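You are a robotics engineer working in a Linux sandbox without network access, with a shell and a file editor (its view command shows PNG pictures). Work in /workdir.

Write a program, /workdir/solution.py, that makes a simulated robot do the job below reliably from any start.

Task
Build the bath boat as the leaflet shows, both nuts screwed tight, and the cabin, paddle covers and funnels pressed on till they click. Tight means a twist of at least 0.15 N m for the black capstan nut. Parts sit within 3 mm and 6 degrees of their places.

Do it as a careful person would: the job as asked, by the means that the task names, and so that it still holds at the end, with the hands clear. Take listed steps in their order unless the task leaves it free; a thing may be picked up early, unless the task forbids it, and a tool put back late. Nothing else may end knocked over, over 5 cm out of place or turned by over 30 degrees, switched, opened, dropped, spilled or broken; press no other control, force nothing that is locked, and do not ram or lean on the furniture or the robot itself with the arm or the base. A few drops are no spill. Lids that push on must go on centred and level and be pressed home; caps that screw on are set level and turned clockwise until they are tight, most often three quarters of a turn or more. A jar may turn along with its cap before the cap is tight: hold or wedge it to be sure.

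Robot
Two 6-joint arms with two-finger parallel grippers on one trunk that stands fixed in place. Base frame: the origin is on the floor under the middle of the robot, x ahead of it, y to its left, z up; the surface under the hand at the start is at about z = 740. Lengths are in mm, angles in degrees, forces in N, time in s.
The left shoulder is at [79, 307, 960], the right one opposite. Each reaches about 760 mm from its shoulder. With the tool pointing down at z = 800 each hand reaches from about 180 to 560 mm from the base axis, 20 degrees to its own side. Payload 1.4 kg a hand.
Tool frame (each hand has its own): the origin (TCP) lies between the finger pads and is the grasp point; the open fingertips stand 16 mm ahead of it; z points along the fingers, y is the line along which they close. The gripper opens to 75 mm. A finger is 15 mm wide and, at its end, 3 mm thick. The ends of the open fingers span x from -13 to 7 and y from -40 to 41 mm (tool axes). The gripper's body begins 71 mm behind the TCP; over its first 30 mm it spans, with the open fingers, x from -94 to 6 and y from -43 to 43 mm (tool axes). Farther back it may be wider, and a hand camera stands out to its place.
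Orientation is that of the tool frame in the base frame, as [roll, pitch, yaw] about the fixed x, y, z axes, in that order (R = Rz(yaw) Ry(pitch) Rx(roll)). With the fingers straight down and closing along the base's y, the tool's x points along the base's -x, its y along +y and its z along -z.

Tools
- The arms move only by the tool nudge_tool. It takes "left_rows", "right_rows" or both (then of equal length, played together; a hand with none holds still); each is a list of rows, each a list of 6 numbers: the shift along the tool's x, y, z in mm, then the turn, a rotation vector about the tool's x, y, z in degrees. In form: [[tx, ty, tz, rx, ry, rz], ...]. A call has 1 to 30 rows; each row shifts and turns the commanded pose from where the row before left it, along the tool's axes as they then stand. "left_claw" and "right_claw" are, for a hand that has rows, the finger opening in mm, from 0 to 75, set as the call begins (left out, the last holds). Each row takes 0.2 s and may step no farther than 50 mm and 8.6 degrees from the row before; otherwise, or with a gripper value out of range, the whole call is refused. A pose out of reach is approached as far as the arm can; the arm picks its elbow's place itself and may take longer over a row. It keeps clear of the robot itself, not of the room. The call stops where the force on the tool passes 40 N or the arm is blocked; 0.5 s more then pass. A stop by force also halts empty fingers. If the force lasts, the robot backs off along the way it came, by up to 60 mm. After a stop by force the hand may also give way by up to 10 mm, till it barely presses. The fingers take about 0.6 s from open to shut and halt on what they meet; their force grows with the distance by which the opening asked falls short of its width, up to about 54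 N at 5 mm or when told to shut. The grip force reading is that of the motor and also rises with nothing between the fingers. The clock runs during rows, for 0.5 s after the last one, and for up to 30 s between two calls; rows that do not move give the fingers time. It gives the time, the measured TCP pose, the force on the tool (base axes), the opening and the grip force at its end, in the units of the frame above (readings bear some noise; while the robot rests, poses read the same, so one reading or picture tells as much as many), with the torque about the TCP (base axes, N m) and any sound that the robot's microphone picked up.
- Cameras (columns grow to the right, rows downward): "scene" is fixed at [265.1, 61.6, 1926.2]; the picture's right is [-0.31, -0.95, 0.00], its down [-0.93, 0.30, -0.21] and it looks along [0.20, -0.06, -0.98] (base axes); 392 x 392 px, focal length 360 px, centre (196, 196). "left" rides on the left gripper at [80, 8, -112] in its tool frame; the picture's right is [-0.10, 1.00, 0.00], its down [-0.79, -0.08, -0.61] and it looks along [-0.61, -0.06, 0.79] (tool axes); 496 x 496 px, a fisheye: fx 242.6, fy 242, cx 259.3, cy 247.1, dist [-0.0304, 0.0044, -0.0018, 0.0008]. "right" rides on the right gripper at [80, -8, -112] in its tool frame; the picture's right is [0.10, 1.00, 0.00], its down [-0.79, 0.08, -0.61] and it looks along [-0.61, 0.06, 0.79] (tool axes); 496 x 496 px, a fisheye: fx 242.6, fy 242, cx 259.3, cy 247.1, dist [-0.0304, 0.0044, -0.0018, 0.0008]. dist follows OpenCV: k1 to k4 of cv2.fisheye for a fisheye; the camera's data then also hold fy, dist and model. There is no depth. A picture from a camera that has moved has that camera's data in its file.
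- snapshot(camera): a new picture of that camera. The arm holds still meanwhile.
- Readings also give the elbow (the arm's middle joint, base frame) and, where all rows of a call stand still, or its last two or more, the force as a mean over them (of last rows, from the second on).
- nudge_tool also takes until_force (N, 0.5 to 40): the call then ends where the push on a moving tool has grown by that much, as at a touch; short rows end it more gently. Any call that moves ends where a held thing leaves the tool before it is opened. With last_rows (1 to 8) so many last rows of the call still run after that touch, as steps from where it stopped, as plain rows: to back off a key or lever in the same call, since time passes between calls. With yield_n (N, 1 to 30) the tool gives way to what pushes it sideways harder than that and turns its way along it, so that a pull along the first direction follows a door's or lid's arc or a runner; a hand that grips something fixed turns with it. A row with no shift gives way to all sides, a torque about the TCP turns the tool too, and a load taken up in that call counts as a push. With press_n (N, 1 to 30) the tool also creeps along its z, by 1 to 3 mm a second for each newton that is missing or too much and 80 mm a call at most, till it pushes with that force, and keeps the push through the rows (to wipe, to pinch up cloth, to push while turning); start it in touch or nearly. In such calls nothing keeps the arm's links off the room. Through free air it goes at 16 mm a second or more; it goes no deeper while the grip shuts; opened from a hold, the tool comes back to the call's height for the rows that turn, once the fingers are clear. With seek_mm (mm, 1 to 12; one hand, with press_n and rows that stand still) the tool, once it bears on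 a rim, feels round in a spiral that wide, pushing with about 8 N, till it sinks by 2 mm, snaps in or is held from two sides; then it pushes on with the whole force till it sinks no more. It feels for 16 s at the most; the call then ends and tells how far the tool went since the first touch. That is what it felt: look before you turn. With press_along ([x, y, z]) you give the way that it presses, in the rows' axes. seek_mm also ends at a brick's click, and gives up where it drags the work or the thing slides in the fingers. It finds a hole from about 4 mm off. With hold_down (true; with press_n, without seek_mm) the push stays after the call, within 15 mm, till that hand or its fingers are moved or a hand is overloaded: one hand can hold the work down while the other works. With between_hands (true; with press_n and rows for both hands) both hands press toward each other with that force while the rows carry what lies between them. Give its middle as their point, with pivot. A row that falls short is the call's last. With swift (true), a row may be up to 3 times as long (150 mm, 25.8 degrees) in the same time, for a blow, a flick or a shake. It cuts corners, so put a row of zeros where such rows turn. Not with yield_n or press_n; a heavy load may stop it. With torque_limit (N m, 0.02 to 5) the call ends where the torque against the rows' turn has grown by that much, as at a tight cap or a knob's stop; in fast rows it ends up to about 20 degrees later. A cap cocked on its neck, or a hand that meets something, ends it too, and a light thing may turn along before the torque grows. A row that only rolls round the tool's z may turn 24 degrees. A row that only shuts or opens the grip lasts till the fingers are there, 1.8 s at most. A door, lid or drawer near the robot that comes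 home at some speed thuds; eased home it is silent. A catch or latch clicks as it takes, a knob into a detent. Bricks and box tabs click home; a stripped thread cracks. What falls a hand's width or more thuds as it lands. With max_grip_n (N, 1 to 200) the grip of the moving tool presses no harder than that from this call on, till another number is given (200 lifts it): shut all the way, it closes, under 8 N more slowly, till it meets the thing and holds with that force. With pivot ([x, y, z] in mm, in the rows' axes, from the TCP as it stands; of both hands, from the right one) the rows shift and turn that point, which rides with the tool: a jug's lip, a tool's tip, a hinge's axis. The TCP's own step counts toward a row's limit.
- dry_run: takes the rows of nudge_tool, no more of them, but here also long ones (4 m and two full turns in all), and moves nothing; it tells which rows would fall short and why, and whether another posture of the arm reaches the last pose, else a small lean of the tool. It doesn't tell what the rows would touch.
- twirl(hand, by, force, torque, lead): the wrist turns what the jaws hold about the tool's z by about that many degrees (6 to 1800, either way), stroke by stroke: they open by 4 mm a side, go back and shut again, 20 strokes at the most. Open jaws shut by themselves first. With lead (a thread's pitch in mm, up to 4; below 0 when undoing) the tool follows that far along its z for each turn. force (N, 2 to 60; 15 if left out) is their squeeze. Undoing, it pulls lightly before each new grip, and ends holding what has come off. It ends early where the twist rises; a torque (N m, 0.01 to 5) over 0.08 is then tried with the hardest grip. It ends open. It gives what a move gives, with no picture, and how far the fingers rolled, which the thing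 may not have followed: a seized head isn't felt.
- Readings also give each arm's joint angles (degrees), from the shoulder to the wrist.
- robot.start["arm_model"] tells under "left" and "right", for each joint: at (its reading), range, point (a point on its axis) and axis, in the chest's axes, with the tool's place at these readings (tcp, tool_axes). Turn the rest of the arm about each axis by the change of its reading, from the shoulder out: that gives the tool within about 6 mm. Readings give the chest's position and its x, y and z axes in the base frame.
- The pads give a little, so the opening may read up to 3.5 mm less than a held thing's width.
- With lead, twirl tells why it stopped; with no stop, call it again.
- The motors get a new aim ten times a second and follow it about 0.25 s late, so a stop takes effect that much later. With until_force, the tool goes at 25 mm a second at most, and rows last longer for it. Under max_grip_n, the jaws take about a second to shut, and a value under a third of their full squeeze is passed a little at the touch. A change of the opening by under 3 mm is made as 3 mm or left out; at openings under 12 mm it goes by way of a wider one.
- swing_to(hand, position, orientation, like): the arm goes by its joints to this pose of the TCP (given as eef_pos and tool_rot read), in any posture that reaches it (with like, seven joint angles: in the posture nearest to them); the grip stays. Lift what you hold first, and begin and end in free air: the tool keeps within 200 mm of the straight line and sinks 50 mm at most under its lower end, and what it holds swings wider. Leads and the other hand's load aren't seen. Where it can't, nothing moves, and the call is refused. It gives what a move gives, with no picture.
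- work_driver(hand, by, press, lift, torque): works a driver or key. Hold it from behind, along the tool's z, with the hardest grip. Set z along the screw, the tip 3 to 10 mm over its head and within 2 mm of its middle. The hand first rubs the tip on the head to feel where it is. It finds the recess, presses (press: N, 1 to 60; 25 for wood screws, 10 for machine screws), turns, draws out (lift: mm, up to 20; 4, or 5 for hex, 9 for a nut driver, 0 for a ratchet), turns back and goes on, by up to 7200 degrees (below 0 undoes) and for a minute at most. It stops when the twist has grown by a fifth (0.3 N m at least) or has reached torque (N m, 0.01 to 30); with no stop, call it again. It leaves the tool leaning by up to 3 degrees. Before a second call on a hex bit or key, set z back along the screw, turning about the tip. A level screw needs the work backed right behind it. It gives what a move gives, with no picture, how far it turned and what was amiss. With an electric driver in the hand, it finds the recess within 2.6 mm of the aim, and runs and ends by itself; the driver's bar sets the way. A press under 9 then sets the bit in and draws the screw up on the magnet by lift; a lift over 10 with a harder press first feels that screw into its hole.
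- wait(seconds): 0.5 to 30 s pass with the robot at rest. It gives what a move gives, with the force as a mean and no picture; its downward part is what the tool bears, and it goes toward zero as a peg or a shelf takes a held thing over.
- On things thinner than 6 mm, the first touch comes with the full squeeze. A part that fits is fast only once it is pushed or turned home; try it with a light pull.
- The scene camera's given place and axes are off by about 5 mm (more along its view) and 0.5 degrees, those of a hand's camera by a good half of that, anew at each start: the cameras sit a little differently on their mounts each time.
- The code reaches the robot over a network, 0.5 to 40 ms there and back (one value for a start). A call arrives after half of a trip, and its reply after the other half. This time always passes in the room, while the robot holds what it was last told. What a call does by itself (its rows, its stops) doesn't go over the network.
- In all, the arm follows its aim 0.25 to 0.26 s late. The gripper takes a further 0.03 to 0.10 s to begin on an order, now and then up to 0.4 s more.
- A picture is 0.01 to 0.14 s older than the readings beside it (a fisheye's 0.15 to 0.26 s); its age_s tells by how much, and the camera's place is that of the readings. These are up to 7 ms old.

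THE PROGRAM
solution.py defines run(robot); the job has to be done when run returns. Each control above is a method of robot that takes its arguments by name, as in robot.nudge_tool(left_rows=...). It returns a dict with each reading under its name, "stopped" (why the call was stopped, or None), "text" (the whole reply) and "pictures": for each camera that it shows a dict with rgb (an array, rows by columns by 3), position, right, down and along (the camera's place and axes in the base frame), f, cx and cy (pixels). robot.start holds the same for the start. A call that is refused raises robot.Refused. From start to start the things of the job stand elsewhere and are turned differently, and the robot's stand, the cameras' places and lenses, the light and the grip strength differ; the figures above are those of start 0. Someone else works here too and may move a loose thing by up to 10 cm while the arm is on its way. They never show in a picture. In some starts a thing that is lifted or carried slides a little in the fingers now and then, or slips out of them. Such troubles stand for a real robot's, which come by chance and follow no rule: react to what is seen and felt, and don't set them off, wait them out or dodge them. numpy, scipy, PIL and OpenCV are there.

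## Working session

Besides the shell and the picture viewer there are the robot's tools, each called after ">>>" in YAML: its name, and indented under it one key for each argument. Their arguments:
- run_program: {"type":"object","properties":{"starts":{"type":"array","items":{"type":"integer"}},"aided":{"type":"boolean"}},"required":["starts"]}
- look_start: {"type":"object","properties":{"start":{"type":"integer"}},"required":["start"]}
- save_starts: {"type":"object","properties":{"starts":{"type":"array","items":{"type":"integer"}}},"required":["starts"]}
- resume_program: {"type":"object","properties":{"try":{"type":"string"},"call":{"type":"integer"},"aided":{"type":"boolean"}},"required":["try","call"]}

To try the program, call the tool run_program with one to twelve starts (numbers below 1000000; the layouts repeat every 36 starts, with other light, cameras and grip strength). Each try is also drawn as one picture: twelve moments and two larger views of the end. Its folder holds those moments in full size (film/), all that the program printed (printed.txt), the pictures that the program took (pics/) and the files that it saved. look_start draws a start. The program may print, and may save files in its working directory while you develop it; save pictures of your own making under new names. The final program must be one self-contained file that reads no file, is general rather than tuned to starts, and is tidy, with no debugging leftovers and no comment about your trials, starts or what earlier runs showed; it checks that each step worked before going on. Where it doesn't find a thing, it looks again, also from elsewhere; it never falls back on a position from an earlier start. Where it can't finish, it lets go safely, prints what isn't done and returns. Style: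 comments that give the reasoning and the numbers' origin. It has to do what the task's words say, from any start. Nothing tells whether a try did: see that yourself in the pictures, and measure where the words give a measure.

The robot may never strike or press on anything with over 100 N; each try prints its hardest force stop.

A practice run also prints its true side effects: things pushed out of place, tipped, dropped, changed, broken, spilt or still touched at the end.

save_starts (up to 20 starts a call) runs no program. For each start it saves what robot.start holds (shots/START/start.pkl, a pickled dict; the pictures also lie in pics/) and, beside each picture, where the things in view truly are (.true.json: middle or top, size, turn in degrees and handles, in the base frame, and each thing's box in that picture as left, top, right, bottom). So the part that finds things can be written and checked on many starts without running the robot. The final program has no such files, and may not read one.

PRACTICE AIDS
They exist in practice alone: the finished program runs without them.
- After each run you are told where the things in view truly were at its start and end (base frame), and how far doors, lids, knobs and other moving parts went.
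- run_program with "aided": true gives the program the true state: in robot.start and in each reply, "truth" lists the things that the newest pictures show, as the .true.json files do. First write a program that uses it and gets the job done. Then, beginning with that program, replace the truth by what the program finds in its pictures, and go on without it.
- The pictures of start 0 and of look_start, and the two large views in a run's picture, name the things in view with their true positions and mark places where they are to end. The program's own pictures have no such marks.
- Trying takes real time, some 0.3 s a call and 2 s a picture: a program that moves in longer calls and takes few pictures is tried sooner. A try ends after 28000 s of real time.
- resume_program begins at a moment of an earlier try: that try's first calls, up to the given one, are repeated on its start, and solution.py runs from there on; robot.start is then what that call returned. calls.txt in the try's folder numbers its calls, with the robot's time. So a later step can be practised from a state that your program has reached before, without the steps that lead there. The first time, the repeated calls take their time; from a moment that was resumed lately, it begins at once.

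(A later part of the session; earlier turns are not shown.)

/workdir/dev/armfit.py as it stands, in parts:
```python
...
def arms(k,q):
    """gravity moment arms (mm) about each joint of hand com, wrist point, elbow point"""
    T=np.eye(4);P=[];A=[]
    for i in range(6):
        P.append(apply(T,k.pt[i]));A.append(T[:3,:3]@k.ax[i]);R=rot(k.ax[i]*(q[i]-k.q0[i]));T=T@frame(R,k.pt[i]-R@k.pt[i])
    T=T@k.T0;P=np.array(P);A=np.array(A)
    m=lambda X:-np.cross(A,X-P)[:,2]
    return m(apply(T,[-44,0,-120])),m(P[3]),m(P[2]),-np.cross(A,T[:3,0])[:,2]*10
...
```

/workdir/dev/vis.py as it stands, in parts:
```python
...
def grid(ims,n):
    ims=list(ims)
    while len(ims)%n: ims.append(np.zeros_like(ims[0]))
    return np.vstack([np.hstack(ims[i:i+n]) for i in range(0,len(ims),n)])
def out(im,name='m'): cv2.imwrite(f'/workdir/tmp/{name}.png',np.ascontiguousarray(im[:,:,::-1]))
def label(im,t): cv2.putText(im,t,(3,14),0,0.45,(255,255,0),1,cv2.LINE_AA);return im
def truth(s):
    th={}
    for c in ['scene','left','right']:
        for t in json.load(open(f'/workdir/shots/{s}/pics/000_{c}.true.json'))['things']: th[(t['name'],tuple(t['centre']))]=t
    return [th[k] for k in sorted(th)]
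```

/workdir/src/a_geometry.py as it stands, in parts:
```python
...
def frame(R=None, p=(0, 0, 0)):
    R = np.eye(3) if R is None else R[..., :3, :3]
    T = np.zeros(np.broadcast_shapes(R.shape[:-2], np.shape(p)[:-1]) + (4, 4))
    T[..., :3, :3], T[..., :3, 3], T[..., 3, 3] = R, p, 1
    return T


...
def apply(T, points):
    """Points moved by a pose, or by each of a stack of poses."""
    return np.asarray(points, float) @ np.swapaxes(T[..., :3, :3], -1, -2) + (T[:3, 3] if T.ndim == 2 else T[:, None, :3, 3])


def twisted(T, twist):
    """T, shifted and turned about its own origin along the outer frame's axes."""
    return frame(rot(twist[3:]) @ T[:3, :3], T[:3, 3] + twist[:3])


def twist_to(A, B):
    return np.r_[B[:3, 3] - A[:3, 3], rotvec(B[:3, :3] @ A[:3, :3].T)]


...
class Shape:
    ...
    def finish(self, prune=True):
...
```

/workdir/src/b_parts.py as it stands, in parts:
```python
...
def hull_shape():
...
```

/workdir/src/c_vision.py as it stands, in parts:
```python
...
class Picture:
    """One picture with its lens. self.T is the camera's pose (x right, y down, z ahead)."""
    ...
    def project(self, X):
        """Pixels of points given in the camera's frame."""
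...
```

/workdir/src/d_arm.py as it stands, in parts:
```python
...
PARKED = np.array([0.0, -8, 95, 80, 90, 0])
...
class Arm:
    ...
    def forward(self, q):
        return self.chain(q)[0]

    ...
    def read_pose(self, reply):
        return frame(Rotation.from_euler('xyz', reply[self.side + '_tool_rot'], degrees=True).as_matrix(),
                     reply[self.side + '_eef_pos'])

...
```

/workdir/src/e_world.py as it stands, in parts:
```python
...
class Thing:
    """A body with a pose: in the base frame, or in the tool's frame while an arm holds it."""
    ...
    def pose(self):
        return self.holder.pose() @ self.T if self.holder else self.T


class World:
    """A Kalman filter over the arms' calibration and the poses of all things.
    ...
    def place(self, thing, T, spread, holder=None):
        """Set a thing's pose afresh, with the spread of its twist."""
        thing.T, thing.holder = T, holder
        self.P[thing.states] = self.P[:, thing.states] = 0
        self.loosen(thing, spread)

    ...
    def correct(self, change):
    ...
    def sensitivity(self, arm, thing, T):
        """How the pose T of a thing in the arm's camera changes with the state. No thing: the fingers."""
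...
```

```bash
cd /workdir && cat dev/vis.py dev/shapes_param.py dev/measure.py dev/boot.py && python3 -c "
import pickle
p=pickle.load(open('tmp/par.pkl','rb'))
for k,v in p.items(): print(k,{a:round(float(b),1) for a,b in v.items()})
"
```

```text
import sys;sys.path[:0]=['/workdir/src','/workdir/dev']
from c_vision import *
import pickle,json,time
np.set_printoptions(precision=2, suppress=True, linewidth=170)
def overlay(pic,items,N=400,centre=None,half=None,others=(),res=False):
    Es=[Edges(pic,s,T,[x for x in list(items)+list(others) if x[0] is not s or x[1] is not T],1.0) for s,T in items]
    if centre is None:
        px=np.vstack([e.pixel for e in Es]+([] if len(Es[0].pixel) else [np.array([[0,0],[495,495.]])]));centre=(px.min(0)+px.max(0))/2;half=(px.max(0)-px.min(0)).max()/2+10
    k=N/(2*half);M=np.array([[k,0,N/2-k*centre[0]],[0,k,N/2-k*centre[1]]])
    im=cv2.warpAffine(np.clip(pic.rgb*1.15,0,255).astype(np.uint8),M,(N,N),flags=cv2.INTER_CUBIC)
    for e in Es:
        for p,b in zip(e.pixel@M[:,:2].T+M[:,2],e.border):
            x,y=int(round(p[0])),int(round(p[1]))
            if 0<=x<N and 0<=y<N: im[y,x]=(255,0,255) if b else (0,255,255)
    return im
def grid(ims,n):
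    ims=list(ims)
    while len(ims)%n: ims.append(np.zeros_like(ims[0]))
    return np.vstack([np.hstack(ims[i:i+n]) for i in range(0,len(ims),n)])
def out(im,name='m'): cv2.imwrite(f'/workdir/tmp/{name}.png',np.ascontiguousarray(im[:,:,::-1]))
def label(im,t): cv2.putText(im,t,(3,14),0,0.45,(255,255,0),1,cv2.LINE_AA);return im
def truth(s):
    th={}
    for c in ['scene','left','right']:
        for t in json.load(open(f'/workdir/shots/{s}/pics/000_{c}.true.json'))['things']: th[(t['name'],tuple(t['centre']))]=t
    return [th[k] for k in sorted(th)]
# parametric shapes for measuring
import sys;sys.path.insert(0,'/workdir/src')
from a_geometry import *
def mirror(h): return h+[(x,-y) for x,y in h[::-1] if y!=0]
def inset(poly,d):
    P=np.array(poly,float);n=len(P);c=P.mean(0);L=[]
    for i in range(n):
        t=unit(P[i]-P[i-1]);m=np.array([t[1],-t[0]]);m*=np.sign(m@(P[i]-c));L.append((m,m@P[i]-d))
    return [tuple(np.linalg.solve([L[i][0],L[(i+1)%n][0]],[L[i][1],L[(i+1)%n][1]])) for i in range(n)]
def plan(p): return mirror([(-150,p['w']),(p['x1'],p['w']),(p['x2'],p['y2']),(p['x3'],p['y3']),(150,0)])
def hull(p):
    s=Shape(1.5);o=plan(p);H=p['H'];F=p['floor']
    s.prism(o,0,H,BLUE).box(p['bx'],-150,-p['bw'],p['bw'],p['bz'],p['bt'],BLUE).prism(inset(o,p['wall']),F,H,None)
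    s.box(p['sx0'],p['sx1'],-p['sw'],p['sw'],p['bz'],p['bt'],None)
    for a,b in((p['w']-p['wall'],p['w']),(-p['w'],p['wall']-p['w'])): s.box(p['n0'],p['n1'],a,b,p['nz'],H,None)
    s.box(p['c0']-p['cw'],p['c1']+p['cw'],-p['cy']-p['cw'],p['cy']+p['cw'],F,p['cz'],BLUE).box(p['c0'],p['c1'],-p['cy'],p['cy'],F,p['cz'],None)
    for x in (p['p0'],p['p1']): s.cylinder(x,0,p['pr'],F,p['pz'],BLUE).cylinder(x,0,p['tr'],p['pz'],p['tz'],BLUE)
    return s
def deck(p):
    s=Shape(1.5);t=p['t'];s.prism(plan(p),0,t,BROWN).box(p['b0'],p['b1'],-p['bw'],p['bw'],t,p['bz'],BROWN)
    s.cylinder(p['rx'],0,p['rr'],t,p['rz'],BROWN).cylinder(p['mx'],0,p['mr'],t,p['mz'],BROWN).cylinder(p['mx'],0,p['mi'],t,p['mz'],None)
    for x in (p['g0'],p['g1']):
        for y in(-p['gy'],p['gy']): s.cylinder(x,y,p['gr'],t,p['gz'],BROWN)
    for x in (p['p0'],p['p1']): s.cylinder(x,0,p['hr'],0,t,None)
    return s
def roof(p):
    s=Shape();s.box(-53,53,-p['w'],p['w'],0,p['t'],TEAL).box(p['b0'],p['b1'],-p['bw'],p['bw'],p['t'],p['bz'],TEAL)
    for x in (p['p0'],p['p1']): s.cylinder(x,0,p['hr'],0,p['t'],None)
    return s
def cabin(p):
    s=Shape();w=p['w'];s.box(-47,47,-w,w,0,p['H'],WHITE).box(-47+p['wall'],47-p['wall'],-w+p['wall'],w-p['wall'],0,p['H']-3,None)
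    for x in (p['p0'],p['p1']): s.cylinder(x,0,p['pr'],p['H'],p['pz'],WHITE)
    for i in range(-2,3):
        for a in (90,-90): s.cylinder(0,0,p['wr'],w,w+0.3,PANE,shift(p['wx']+i*p['wd'],0,p['wz'])@turn(x=a))
    return s
def cover(p,col=GREEN):
    s=Shape();s.box(-p['l'],p['l'],p['y0'],p['y1'],0,p['H'],col)
    s.prism([(-31,0),(-p['a1'],p['z1']),(-p['a2'],p['z2']),(p['a2'],p['z2']),(p['a1'],p['z1']),(31,0)],18.25,-p['y0'],col,turn(x=90))
    return s
def nut(p): return Shape().cylinder(0,0,p['r'],0,19,BLACK).cylinder(0,0,p['h'],0,19,None)
def ring(p): return Shape().torus(17.5-p['t'],p['t'],p['t'],STRIPED)
def funnel(p): return Shape().cylinder(0,0,p['r'],0,p['b'],YELLOW).cylinder(0,0,p['r'],p['b'],42,BLACK).cylinder(0,0,p['h'],0,42,None)
def bar(p): return Shape().box(-25,25,-p['w'],p['w'],0,p['H'],STEEL)
def rudder(p): return Shape().box(-p['bl'],p['bl'],-p['bw'],p['bw'],0,p['z'],YELLOW).box(-p['l'],p['l'],-p['w'],p['w'],p['z'],47,YELLOW)
def wheelhouse(p):
    s=Shape();w=p['w'];s.box(-w,w,-w,w,0,p['z'],CREAM).box(-15.5,15.5,-15.5,15.5,p['z'],p['H'],CREAM)
    for a in range(4): s.box(w,w+0.3,-p['pw'],p['pw'],p['p0'],p['p1'],PANE,turn(z=90*a))
    return s
def mast(p):
    return Shape().cylinder(0,0,p['r'],p['zb'],p['z2'],WHITE).cylinder(0,0,8,p['z0'],p['z1'],PURPLE).cylinder(0,0,p['kr'],p['z2'],p['z3'],YELLOW,outlined=False)
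def wheels(p):
    s=Shape();T=turn(x=90);s.cylinder(0,0,p['ar'],-41,41,ORANGE,T).cylinder(0,0,p['hr'],-p['hl'],p['hl'],ORANGE,T)
    for a in(90,-90): s.cylinder(0,0,24,p['d0'],p['d1'],ORANGE,turn(x=a))
    return s
PAR=dict(
 hull=dict(w=37,x1=85,x2=115,y2=28,x3=137,y3=14,H=38,wall=4,floor=4,bx=-184,bw=6,bz=24,bt=38,sx0=-179,sx1=-155,sw=2.5,n0=-14,n1=-6,nz=28,c0=15,c1=67,cy=10,cw=2.5,cz=10,p0=-90,p1=84,pr=7,pz=38,tr=4,tz=60),
 deck=dict(w=37,x1=85,x2=115,y2=28,x3=137,y3=14,t=4,b0=-42,b1=42,bw=15,bz=16,rx=-125,rr=5,rz=20,mx=118,mr=7.5,mz=21,mi=4.3,g0=-28,g1=8,gy=29,gr=3,gz=12,p0=-90,p1=84,hr=4.5),
 roof=dict(w=24,t=4,b0=19,b1=41,bw=11,bz=16,p0=-30,p1=-3,hr=4.5),
 cabin=dict(w=19.5,H=36,wall=3,p0=-30,p1=-3,pr=3.7,pz=53,wr=4,wx=0,wd=17,wz=25),
 cover=dict(l=30,y0=4,y1=18.25,H=14,a1=24,z1=11,a2=10,z2=18),
 nut=dict(r=12.3,h=4),ring=dict(t=5),funnel=dict(r=10.5,b=33,h=4.2),bar=dict(w=9,H=20),
 rudder=dict(bl=11,bw=2,z=35,l=14,w=7),wheelhouse=dict(w=14,z=25,H=28,pw=9,p0=13,p1=21),
 mast=dict(r=3.7,zb=14,z0=43,z1=55,z2=70,z3=77,kr=5),wheels=dict(ar=3.5,hr=7,hl=13,d0=39,d1=42))
def fingers(p,g=75):
    s=Shape()
    L=[(16,p['a0'],p['f0'],p['t0']),(p['z1'],p['a1'],p['f1'],p['t1']),(p['z2'],p['a2'],p['f2'],p['t2']),(p['z3'],p['a3'],p['f3'],p['t3'])]
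    for sg in(1,-1):
        R=[[(a,sg*g/2,z),(f,sg*g/2,z),(f,sg*(g/2+t),z),(a,sg*(g/2+t),z)] for z,a,f,t in L]
        for i in range(3): s.loft(R[i],R[i+1],HAND)
    return s
PAR['fingers']=dict(a0=-5,f0=6,t0=2,z1=-10,a1=-23,f1=6,t1=7,z2=-42,a2=-48,f2=6,t2=21,z3=-57,a3=-65,f3=6,t3=23)
from vis import *
import shapes_param as sp, os
from scipy.spatial import cKDTree
def variants(n,P,kw):
    f=getattr(sp,n);base=f(P,**kw).finish();V=[]
    for k in P:
        for e in (1e-3,-1e-3):
            Q=dict(P);Q[k]+=e;s=f(Q,**kw)
            s.edges=np.vstack(s.edges) if s.edges else np.zeros((0,6));s.tubes=np.vstack(s.tubes) if s.tubes else np.zeros((0,7))
            if len(s.edges)==len(base.real) and len(s.tubes)==len(base.tubes): break
        s.edges=s.edges[base.real];s.concave=base.concave;V.append((s,e))
    return base,V
def measure(n,P,D,sched,fixed=(),minscore=0.0,prior=np.diag([.01]*3+[.05]*3)):
    P={k:float(v) for k,v in P.items()};keys=list(P)
    for x in D: x.setdefault('pic',Picture(x['p']))
    for reach in sched:
        cache={};H=np.diag([1e6 if k in fixed else 0.3 for k in keys]);g=np.zeros(len(keys));back=[]
        for x in D:
            kk=str(x['kw'])
            if kk not in cache: cache[kk]=variants(n,P,x['kw'])
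            base,V=cache[kk];pic=x['pic'];oth=x['others'](x) if 'others' in x else ()
            f=fit_pose(pic,base,x['T'],prior,oth,reaches=(reach,min(reach,2.5)));x['T']=T=f.T;x['score']=f.score;x['info']=f.information
            if f.score<minscore: continue
            e=Edges(pic,base,T,oth,1.0)
            if len(e.point)<10: continue
            off,tr=e.search(pic,reach);eye=-T[:3,:3].T@T[:3,3];p0=base.outline(eye)[0];idx=cKDTree(p0).query(e.point)[1]
            Jp=np.array([((((s.outline(eye)[0][idx]-p0[idx])/eps)@T[:3,:3].T)*e.jacobian[:,:3]).sum(1) for s,eps in V]).T
            w=e.weight*tr/(1+(off/(0.4*reach))**2)**1.5/(8*.16);J=e.jacobian
            A=np.linalg.inv((J.T*w)@J+prior);B=(J.T*w)@Jp;b=J.T@(w*off)
            H=H+(Jp.T*w)@Jp-B.T@A@B;g=g+Jp.T@(w*off)-B.T@A@b;back.append((x,A,B,b))
        d=np.linalg.solve(H,g)
        for k,v in zip(keys,d): P[k]+=v
        for x,A,B,b in back: x['T']=twisted(x['T'],A@(b-B@d))
    sd=np.sqrt(np.diag(np.linalg.inv(H)))
    print(n,' '.join(f'{k}={P[k]:.2f}'+(f'({s:.1f})' if s>0.15 else '') for k,s in zip(keys,sd)));print('  ',np.array([x['score'] for x in D]))
    return P
def save(data,PAR):
    for d in data.values():
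        for x in d: x.pop('pic',0)
    pickle.dump((data,PAR),open('/workdir/tmp/meas.pkl','wb'))
if __name__=='__main__':
    data=pickle.load(open('/workdir/tmp/boot.pkl','rb'));PAR=dict(sp.PAR)
    PAR['hull'].update(p1=79,c0=9,c1=62);PAR['deck'].update(p1=79,mx=115)
    for n in data:
        if n in('cabin',): continue
        PAR[n]=measure(n,PAR[n],data[n],(7,6,5,4,4,3,3,2,2),minscore=0.45 if n in('hull','deck') else 0.2,fixed=dict(hull=['w'],deck=['w'],roof=[],nut=[],ring=[],wheels=['d0'],mast=['zb','z3','kr']).get(n,[]))
    save(data,PAR)
from vis import *
import shapes_param as sp
def key(t):
    n=t['name'].split()[-1]
    return n
def true_poses(t,shape):
    c=np.array(t['centre']);n=key(t);Z=turn(z=t['yaw'])
    if n=='wheels': return [frame(Z,c)]
    if t['tilt']==0: Rs=[Z]
    elif n=='funnel': Rs=[turn(z=a)@turn(y=90) for a in range(0,360,20)]
    elif n=='cabin': Rs=[Z@turn(x=a) for a in(90,-90)]
    elif n=='rudder': Rs=[Z@turn(x=a) for a in(82,-82)]
    if n=='cover': Rs=[Z,Z@turn(z=180)]
    if n=='mast': return [frame(Z,c-[0,0,39.5])]
    return [frame(R,c)@shift(*-shape.middle) for R in Rs]
if __name__=='__main__':
  data={}
  for run,h,s in (('006_start2','right',2),('007_start3','left',3)):
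    log,pics=pickle.load(open(f'/workdir/runs/{run}/{h}.pkl','rb'))
    for i,p in enumerate(pics):
        pic=Picture(p)
        for t in truth(s):
            n=key(t)
            if n=='deck' and s==2: t['centre']=[492,73,751]
            if not (p['tag']==f"{n}{int(t['centre'][0])}" or (n in('hull','deck') and p['tag'].startswith(n))): continue
            kw=dict(col=RED) if t['name'].startswith('red') else {}
            shape=getattr(sp,n)(sp.PAR[n],**kw).finish()
            best=[]
            for W in true_poses(t,shape):
                sc,T=slide_match(pic,shape,inv(pic.T)@W,30)
                best.append((sc,T))
            best.sort(key=lambda x:-x[0]);fs=[]
            for sc,T in best[:3]:
                fs.append(fit_pose(pic,shape,T,np.diag([.02]*3+[.1]*3),reaches=(10,8,6,4,3,2.5)))
            f=max(fs,key=lambda f:f.score)
            data.setdefault(n,[]).append(dict(p=p,T=f.T,score=f.score,kw=kw,run=run,i=i,t=t))
  pickle.dump(data,open('/workdir/tmp/boot.pkl','wb'))
  for n,d in data.items(): print(n,np.array([x['score'] for x in d]))
hull {'w': 37.1, 'x1': 85.3, 'x2': 115.2, 'y2': 28.0, 'x3': 137.6, 'y3': 13.7, 'H': 38.5, 'wall': 4.2, 'floor': 3.3, 'bx': -184.0, 'bw': 6.8, 'bz': 26.0, 'bt': 38.3, 'sx0': -177.8, 'sx1': -153.9, 'sw': 2.5, 'n0': -13.7, 'n1': -5.8, 'nz': 26.2, 'c0': 5.6, 'c1': 57.1, 'cy': 9.8, 'cw': 2.9, 'cz': 8.7, 'p0': -85.8, 'p1': 74.3, 'pr': 6.8, 'pz': 37.7, 'tr': 3.4, 'tz': 58.8}
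deck {'w': 37.0, 'x1': 85.0, 'x2': 114.3, 'y2': 28.3, 'x3': 136.2, 'y3': 14.5, 't': 4.5, 'b0': -47.3, 'b1': 36.8, 'bw': 14.9, 'bz': 17.1, 'rx': -127.0, 'rr': 5.2, 'rz': 19.3, 'mx': 111.4, 'mr': 7.3, 'mz': 18.5, 'mi': 4.1, 'g0': -25.4, 'g1': 4.6, 'gy': 29.3, 'gr': 2.6, 'gz': 13.1, 'p0': -86.2, 'p1': 73.5, 'hr': 4.3}
roof {'w': 24.0, 't': 4.7, 'b0': 21.6, 'b1': 41.6, 'bw': 10.2, 'bz': 15.4, 'p0': -31.0, 'p1': -3.0, 'hr': 4.3}
cabin {'w': 20.6, 'H': 33.7, 'wall': 0.2, 'p0': -30.6, 'p1': -2.3, 'pr': 3.7, 'pz': 52.6, 'wr': 3.7, 'wx': -0.2, 'wd': 17.1, 'wz': 23.1}
cover {'l': 28.1, 'y0': 3.2, 'y1': 18.3, 'H': 16.4, 'a1': 25.6, 'z1': 10.9, 'a2': 12.1, 'z2': 17.9}
nut {'r': 13.6, 'h': 4.4}
ring {'t': 5.1}
funnel {'r': 10.7, 'b': 32.4, 'h': 5.0}
bar {'w': 8.6, 'H': 19.4}
rudder {'bl': 11.4, 'bw': 0.9, 'z': 35.3, 'l': 13.3, 'w': 6.1}
wheelhouse {'w': 14.0, 'z': 25.6, 'H': 27.8, 'pw': 9.0, 'p0': 12.2, 'p1': 21.1}
mast {'r': 3.6, 'zb': 14.0, 'z0': 45.7, 'z1': 57.0, 'z2': 70.0, 'z3': 77.0, 'kr': 5.0}
wheels {'ar': 2.8, 'hr': 6.4, 'hl': 14.2, 'd0': 39.0, 'd1': 42.3}
```

View /workdir/start0/pics/000_scene.png

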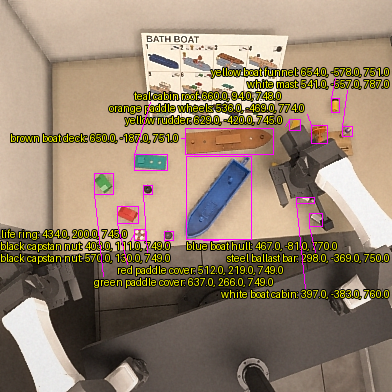

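```bash
cd /workdir && cat dev/lay.py dev/cal4.py; ls shots/0 shots/0/pics; cat shots/0/pics/*scene*.true.json | head -80; ls runs/006_start2 runs/009_start2
```

```text
from vis import *
import lib
ims=[]
for s in range(20):
    st=pickle.load(open(f'/workdir/shots/{s}/start.pkl','rb'));p=st['pictures']['scene']
    N=380;g=(np.arange(N)-N/2)*4.2
    X=np.stack(np.broadcast_arrays(430-g[:,None],-g[None,:],740+0*g[None,:]),-1);m=lib.proj(p,X).astype(np.float32)
    im=cv2.remap(p['rgb'],m[...,0],m[...,1],cv2.INTER_LINEAR)[40:330]
    im=np.ascontiguousarray(im)
    for y in(300,-300): cv2.circle(im,(int(N/2-y/4.2),int(N/2+370/4.2-40)),int(490/4.2),(0,255,0),1)
    ims.append(label(im,str(s)))
    T=truth(s);d={}
    for t in T:
        c=t['centre'];r=min(np.hypot(c[0]-60,abs(c[1])-300),9999)
        if r>560: d[t['name'].split()[-1]]=round(r)
    print(s,st['chest position'],{t['foot_top_z'][0] for t in T},len(T),d)
out(grid(ims,5))
from vis import *
import shapes_param as sp, lib, sys
from scipy.optimize import least_squares
from armfit import arms
PAR=pickle.load(open('/workdir/tmp/par.pkl','rb'));FP,G=pickle.load(open('/workdir/tmp/fing.pkl','rb'))
res=pickle.load(open('/workdir/tmp/cal1.pkl','rb'))
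body=Shape().box(-94,9,-80,80,-200,-54,HAND).finish();fing=sp.fingers(FP,75).finish()
def feats(k,q):
    h,w,e,c=arms(k,q);F=np.zeros((6,6))
    F[1,0]=h[1];F[1,1]=e[1];F[2,2]=h[2];F[3,3]=h[3];F[4,4]=h[4];F[5,5]=c[5]
    return F/100
def calib(key,R,fe=feats,minscore=0.7):
    s,h=key;k=lib.Kin(pickle.load(open(f'/workdir/shots/{s}/start.pkl','rb')),h)
    for x in R:
        x['qr']=k.ik(x['T'],x['q'])[0];x['F']=fe(k,x['qr']) if fe is feats else fe(k,x);x['M']=twisted(inv(x['C'])@x['T'],G[key])
        x['L']=np.linalg.cholesky(np.linalg.inv(np.linalg.inv(x['info']+1e-3*np.eye(6))+np.diag([.3]*3+[.2]*3)**2)).T
    W=R[0]['W']
    def pred(v,x): return x['M']@inv(k.fk(x['qr']+v[:6]+x['F']@v[9:]))@twisted(W,np.r_[v[6],v[7],0,0,0,v[8]])
    U=[x for x in R if x['tag']=='rand' and x['score']>minscore]
    r=least_squares(lambda v:np.concatenate([x['L']@twist_to(pred(v,x),x['fit']) for x in U]+[v[:6]/3,v[6:9]/.4,v[9:]/1]),np.zeros(9+R[0]['F'].shape[1]),loss='soft_l1')
    for x in R: x['pred']=pred(r.x,x)
    return r,U,k
if __name__=='__main__':
  shape=sp.hull(PAR['hull']).finish()
  for key,R in res.items():
    s,h=key;log,pics=pickle.load(open(f'/workdir/runs/009_start{s}/{h}.pkl','rb'))
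    for it in range(2):
        r,U,k=calib(key,R)
        for x,p in zip(R[:108],pics):
            if it==0 and x['tag']!='rand': continue
            pic=Picture(p);oth=[(fing,x['M']),(body,x['M'])]
            f=fit_pose(pic,shape,x['pred'],np.diag([.02]*3+[.3]*3),oth,reaches=(7,4,3,2.5,2,2));x.update(fit=f.T,info=f.information,score=f.score)
    r,U,k=calib(key,R);print(key,r.x,r.cost);print(np.array([x['score'] for x in R[:36]]))
    print('rms',np.sqrt(np.mean([twist_to(x['pred'],x['fit'])**2 for x in U],0)))
  pickle.dump(res,open('/workdir/tmp/cal4.pkl','wb'))
shots/0:
pics
start.pkl

shots/0/pics:
000_left.json
000_left.png
000_left.true.json
000_right.json
000_right.png
000_right.true.json
000_scene.json
000_scene.png
000_scene.true.json
{"time_s": 0.0, "things": [{"name": "blue boat hull", "centre": [467.0, -81.0, 770.0], "size": [334.0, 74.0, 60.0], "yaw": 124.0, "tilt": 0, "foot_top_z": [740.0, 800.0], "box": [186, 156, 251, 239]}, {"name": "steel ballast bar", "centre": [298.0, -369.0, 750.0], "size": [50.0, 18.0, 20.0], "yaw": 36.0, "tilt": 0, "foot_top_z": [740.0, 760.0], "box": [309, 213, 322, 226]}, {"name": "orange paddle wheels", "centre": [536.0, -469.0, 774.0], "size": [48.0, 108.0, 48.0], "yaw": -103.0, "tilt": 15, "foot_top_z": [745.0, 803.0], "box": [311, 125, 327, 143]}, {"name": "yellow rudder", "centre": [629.0, -420.0, 745.0], "size": [28.0, 14.0, 47.0], "yaw": -129.0, "tilt": 82, "foot_top_z": [735.0, 756.0], "box": [289, 119, 300, 130]}, {"name": "brown boat deck", "centre": [650.0, -187.0, 751.0], "size": [300.0, 74.0, 22.0], "yaw": -103.0, "tilt": 0, "foot_top_z": [740.0, 762.0], "box": [185, 128, 273, 154]}, {"name": "teal cabin roof", "centre": [660.0, 94.0, 748.0], "size": [106.0, 48.0, 16.0], "yaw": 66.0, "tilt": 0, "foot_top_z": [740.0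, 756.0], "box": [134, 154, 167, 170]}, {"name": "cream wheelhouse", "centre": [353.0, -483.0, 754.0], "size": [31.0, 31.0, 28.0], "yaw": -149.0, "tilt": 0, "foot_top_z": [740.0, 768.0]}, {"name": "white mast", "centre": [541.0, -557.0, 787.0], "size": [16.0, 16.0, 79.0], "yaw": -103.0, "tilt": 0, "foot_top_z": [748.0, 827.0], "box": [342, 126, 352, 136]}, {"name": "life ring", "centre": [434.0, 200.0, 745.0], "size": [35.0, 35.0, 10.0], "yaw": -47.0, "tilt": 0, "foot_top_z": [740.0, 750.0], "box": [134, 229, 145, 240]}, {"name": "black capstan nut", "centre": [403.0, 111.0, 749.0], "size": [26.0, 26.0, 19.0], "yaw": 9.0, "tilt": 0, "foot_top_z": [740.0, 759.0], "box": [164, 231, 173, 240]}, {"name": "black capstan nut", "centre": [570.0, 130.0, 749.0], "size": [26.0, 26.0, 19.0], "yaw": 51.0, "tilt": 0, "foot_top_z": [740.0, 759.0], "box": [143, 185, 152, 194]}, {"name": "red paddle cover", "centre": [512.0, 219.0, 749.0], "size": [62.0, 37.0, 18.0], "yaw": -133.0, "tilt": 0, "foot_top_z": [740.0, 758.0], "box": [117, 206, 138, 223]}, {"name": "green paddle cover", "centre": [637.0, 266.0, 749.0], "size": [62.0, 36.0, 18.0], "yaw": -160.0, "tilt": 0, "foot_top_z": [740.0, 758.0], "box": [94, 173, 113, 194]}, {"name": "white boat cabin", "centre": [397.0, -383.0, 760.0], "size": [94.0, 39.0, 53.0], "yaw": -51.0, "tilt": 90, "foot_top_z": [740.0, 779.0], "box": [296, 197, 314, 203]}, {"name": "yellow boat funnel", "centre": [654.0, -578.0, 751.0], "size": [21.0, 21.0, 42.0], "yaw": -171.0, "tilt": 90, "foot_top_z": [740.0, 761.0], "box": [331, 98, 339, 112]}, {"name": "yellow boat funnel", "centre": [504.0, -308.0, 751.0], "size": [21.0, 21.0, 42.0], "yaw": 155.0, "tilt": 90, "foot_top_z": [740.0, 761.0]}]}runs/006_start2:
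calls.txt
film
film.png
left.pkl
pics
printed.txt
right.pkl
solution.py

runs/009_start2:
calls.txt
film
film.png
left.pkl
pics
printed.txt
right.pkl
solution.py
```

```bash
cd /workdir && export OMP_NUM_THREADS=1 OPENBLAS_NUM_THREADS=1 && cat > dev/t_world.py <<'EOF'
from vis import *
from e_world import *
class R: pass
r=R();r.start=pickle.load(open('/workdir/shots/2/start.pkl','rb'))
hull=Thing('hull',hull_shape());w=World(r,[hull])
for arm in w.arms:
    print(arm.side,arm.q,r.start[arm.side+'_joint angles'],twist_to(arm.forward(arm.q),arm.read_pose(r.start)),arm.forward(PARKED)[:3,3],arm.mount[:3,3])
arm=w.arms[1]
w.place(hull,frame(rot((0,0,70)),(400,0,740)),[1]*6)
for holder in (None,arm):
  if holder: w.place(hull,frame(rot((10,20,70)),(10,20,30)),[1]*6,arm)
  f=lambda: inv(arm.pose()@arm.mount)@hull.pose()
  T=f();H=w.sensitivity(arm,hull,T);N=np.zeros_like(H)
  for i in range(len(w.P)):
    d=np.zeros(len(w.P));d[i]=1e-3;w.correct(d);N[:,i]=twist_to(T,f())/1e-3;w.correct(-d)
  print(np.abs(H-N).max(0))
A=np.array([t['centre'] for s in range(20) for t in truth(s)])
print(A.min(0),A.max(0))
for sg in(1,-1):
    B=A[A[:,1]*sg>0];yaw=np.degrees(np.arctan2(B[:,1]-300*sg,B[:,0]-60));rr=np.hypot(B[:,1]-300*sg,B[:,0]-60)
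    print(np.percentile(yaw,[0,1,50,99,100]),np.percentile(rr,[0,1,50,99,100]))
EOF
cd dev && python3 t_world.py
```

```text
left [-34.17  20.78  83.16  75.59  90.53 -33.87] [34.2, 20.8, 0.0, 83.1, 75.7, 89.5, 33.8] [ 0.  0.  0.  0.  0. -0.] [ 295.86  299.9  1050.41] [  80.66    8.82 -111.06]
right [31.07 15.51 90.31 73.71 89.23 30.77] [31.0, 15.5, 0.0, 90.3, 73.8, 89.2, 30.7] [ 0. -0.  0. -0. -0.  0.] [ 295.86 -300.1  1050.41] [  79.75   -7.72 -112.14]
[0.   0.   0.   0.   0.   0.   0.   0.   0.   0.   0.   0.   0.   0.   0.   0.   0.   0.   0.   0.   0.   0.   0.   0.07 0.12 0.15 0.08 0.05 0.09 0.4  0.09 0.38 0.
 0.   0.   0.   0.   0.   0.   0.   0.   0.   0.   0.   0.   0.   0.   0.   0.   0.   0.   0.  ]
[0. 0. 0. 0. 0. 0. 0. 0. 0. 0. 0. 0. 0. 0. 0. 0. 0. 0. 0. 0. 0. 0. 0. 0. 0. 0. 0. 0. 0. 0. 0. 0. 0. 0. 0. 0. 0. 0. 0. 0. 0. 0. 0. 0. 0. 0. 0. 0. 0. 0. 0. 0.]
[ 185. -591.  745.] [766. 585. 787.]
[-61.21 -51.68 -11.05  45.94  59.19] [158.81 166.03 384.3  664.78 709.51]
[-44.71 -42.95   6.12  51.22  54.53] [125.26 183.73 414.96 680.6  707.13]
```

```bash
cd /workdir/dev && export OMP_NUM_THREADS=1 OPENBLAS_NUM_THREADS=1 && cat > t_mount.py <<'EOF'
from vis import *
from e_world import *
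class R: pass
M={0:[],1:[]}
for s in range(20):
    r=R();r.start=pickle.load(open(f'/workdir/shots/{s}/start.pkl','rb'))
    w=World(r,[])
    for i,a in enumerate(w.arms): M[i].append(a.mount)
for i in M:
    t=np.array([twist_to(M[i][0],m) for m in M[i]]);print(twisted(M[i][0],t.mean(0)),t.std(0))
FP,G=pickle.load(open('/workdir/tmp/fing.pkl','rb'))
for k in list(G)[:14]:
    i=0 if k[1]=='left' else 1
    t=np.array([twist_to(M[i][0],m) for m in M[i]]);mean=twisted(M[i][0],t.mean(0))
    print(k,G[k],twist_to(inv(mean),inv(M[i][k[0]])))
EOF
python3 t_mount.py
```

```text
[[  -0.1    -0.79   -0.61   80.81]
 [   1.     -0.08   -0.06    8.54]
 [   0.     -0.61    0.79 -111.21]
 [   0.      0.      0.      1.  ]] [0.15 0.2  0.17 0.07 0.05 0.06]
[[   0.1    -0.79   -0.61   79.84]
 [   1.      0.08    0.06   -7.65]
 [  -0.     -0.61    0.79 -111.92]
 [   0.      0.      0.      1.  ]] [0.19 0.16 0.16 0.06 0.04 0.07]
(2, 'left') [-3.49  0.07  0.55  0.08 -0.22  0.06] [-0.32  0.17 -0.19 -0.07 -0.01  0.03]
(2, 'right') [ 0.72 -0.19  3.19 -0.13 -0.06 -0.19] [-0.12 -0.06  0.12 -0.06 -0.08  0.02]
(10, 'left') [ 0.85  2.24 -3.08 -0.24 -0.16  0.02] [ 0.01  0.37  0.22 -0.07 -0.12  0.03]
(10, 'right') [ 1.3   2.96  1.98 -0.39 -0.08 -0.22] [-0.13  0.19  0.07 -0.06 -0.06  0.03]
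(0, 'left') [-1.82  0.54 -0.23  0.11 -0.07 -0.15] [ 0.04 -0.26  0.07 -0.01 -0.07 -0.07]
(0, 'right') [ 2.48 -0.39  2.16  0.08 -0.15 -0.25] [-0.01 -0.01 -0.34  0.07 -0.04 -0.05]
(1, 'left') [ 1.71  1.75 -2.78 -0.02  0.13  0.1 ] [-0.12 -0.07 -0.11  0.09  0.02  0.04]
(1, 'right') [ 0.09  1.24 -3.12  0.19 -0.13 -0.13] [ 0.23  0.09 -0.03  0.01  0.    0.05]
(3, 'left') [ 1.17 -0.03 -5.67  0.2   0.24 -0.11] [-0.08  0.18  0.1  -0.05 -0.04 -0.07]
(3, 'right') [ 0.18 -0.07 -0.77 -0.04  0.03  0.12] [ 0.11  0.28 -0.03 -0.03 -0.02 -0.09]
(4, 'left') [ 1.25  0.35  3.76 -0.18  0.15  0.05] [ 0.11 -0.3   0.06  0.07  0.02  0.02]
(4, 'right') [ 0.88  0.17  1.58 -0.35 -0.13 -0.07] [-0.19 -0.05 -0.16  0.01  0.03  0.02]
(5, 'left') [ 1.08  2.9  -2.64  0.01  0.04 -0.16] [ 0.05 -0.21  0.03 -0.01  0.04  0.03]
(5, 'right') [ 1.94 -0.72  0.23  0.2  -0.22 -0.21] [ 0.2   0.16  0.07 -0.   -0.01  0.04]
```

```bash
cd /workdir/dev && export OMP_NUM_THREADS=1 OPENBLAS_NUM_THREADS=1 && cat > t_show.py <<'EOF'
from vis import *
data,PAR=pickle.load(open('/workdir/tmp/meas.pkl','rb'))
ims=[]
for n,idx in (('wheels',(0,1,2,3)),('cabin',(0,1,2,3)),('mast',(0,1)),('rudder',(0,1)),('cover',(0,1)),('nut',(0,)),('ring',(0,)),('funnel',(0,1)),('wheelhouse',(0,)),('bar',(0,))):
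    for i in idx:
        x=data[n][i];pic=Picture(x['p']);import shapes_param as sp
        s=getattr(sp,n)(PAR[n],**x['kw']).finish();P=apply(x['T'],s.middle);c=pic.project(P);half=(s.radius+(45 if n=='wheels' else 10))*242/np.linalg.norm(P)
        N=300;k=N/(2*half);M=np.array([[k,0,N/2-k*c[0]],[0,k,N/2-k*c[1]]])
        ims.append(label(cv2.warpAffine(np.clip(pic.rgb*1.15,0,255).astype(np.uint8),M,(N,N),flags=cv2.INTER_CUBIC),n))
out(grid(ims,5))
EOF
python3 t_show.py
```

```text
(no output)
```

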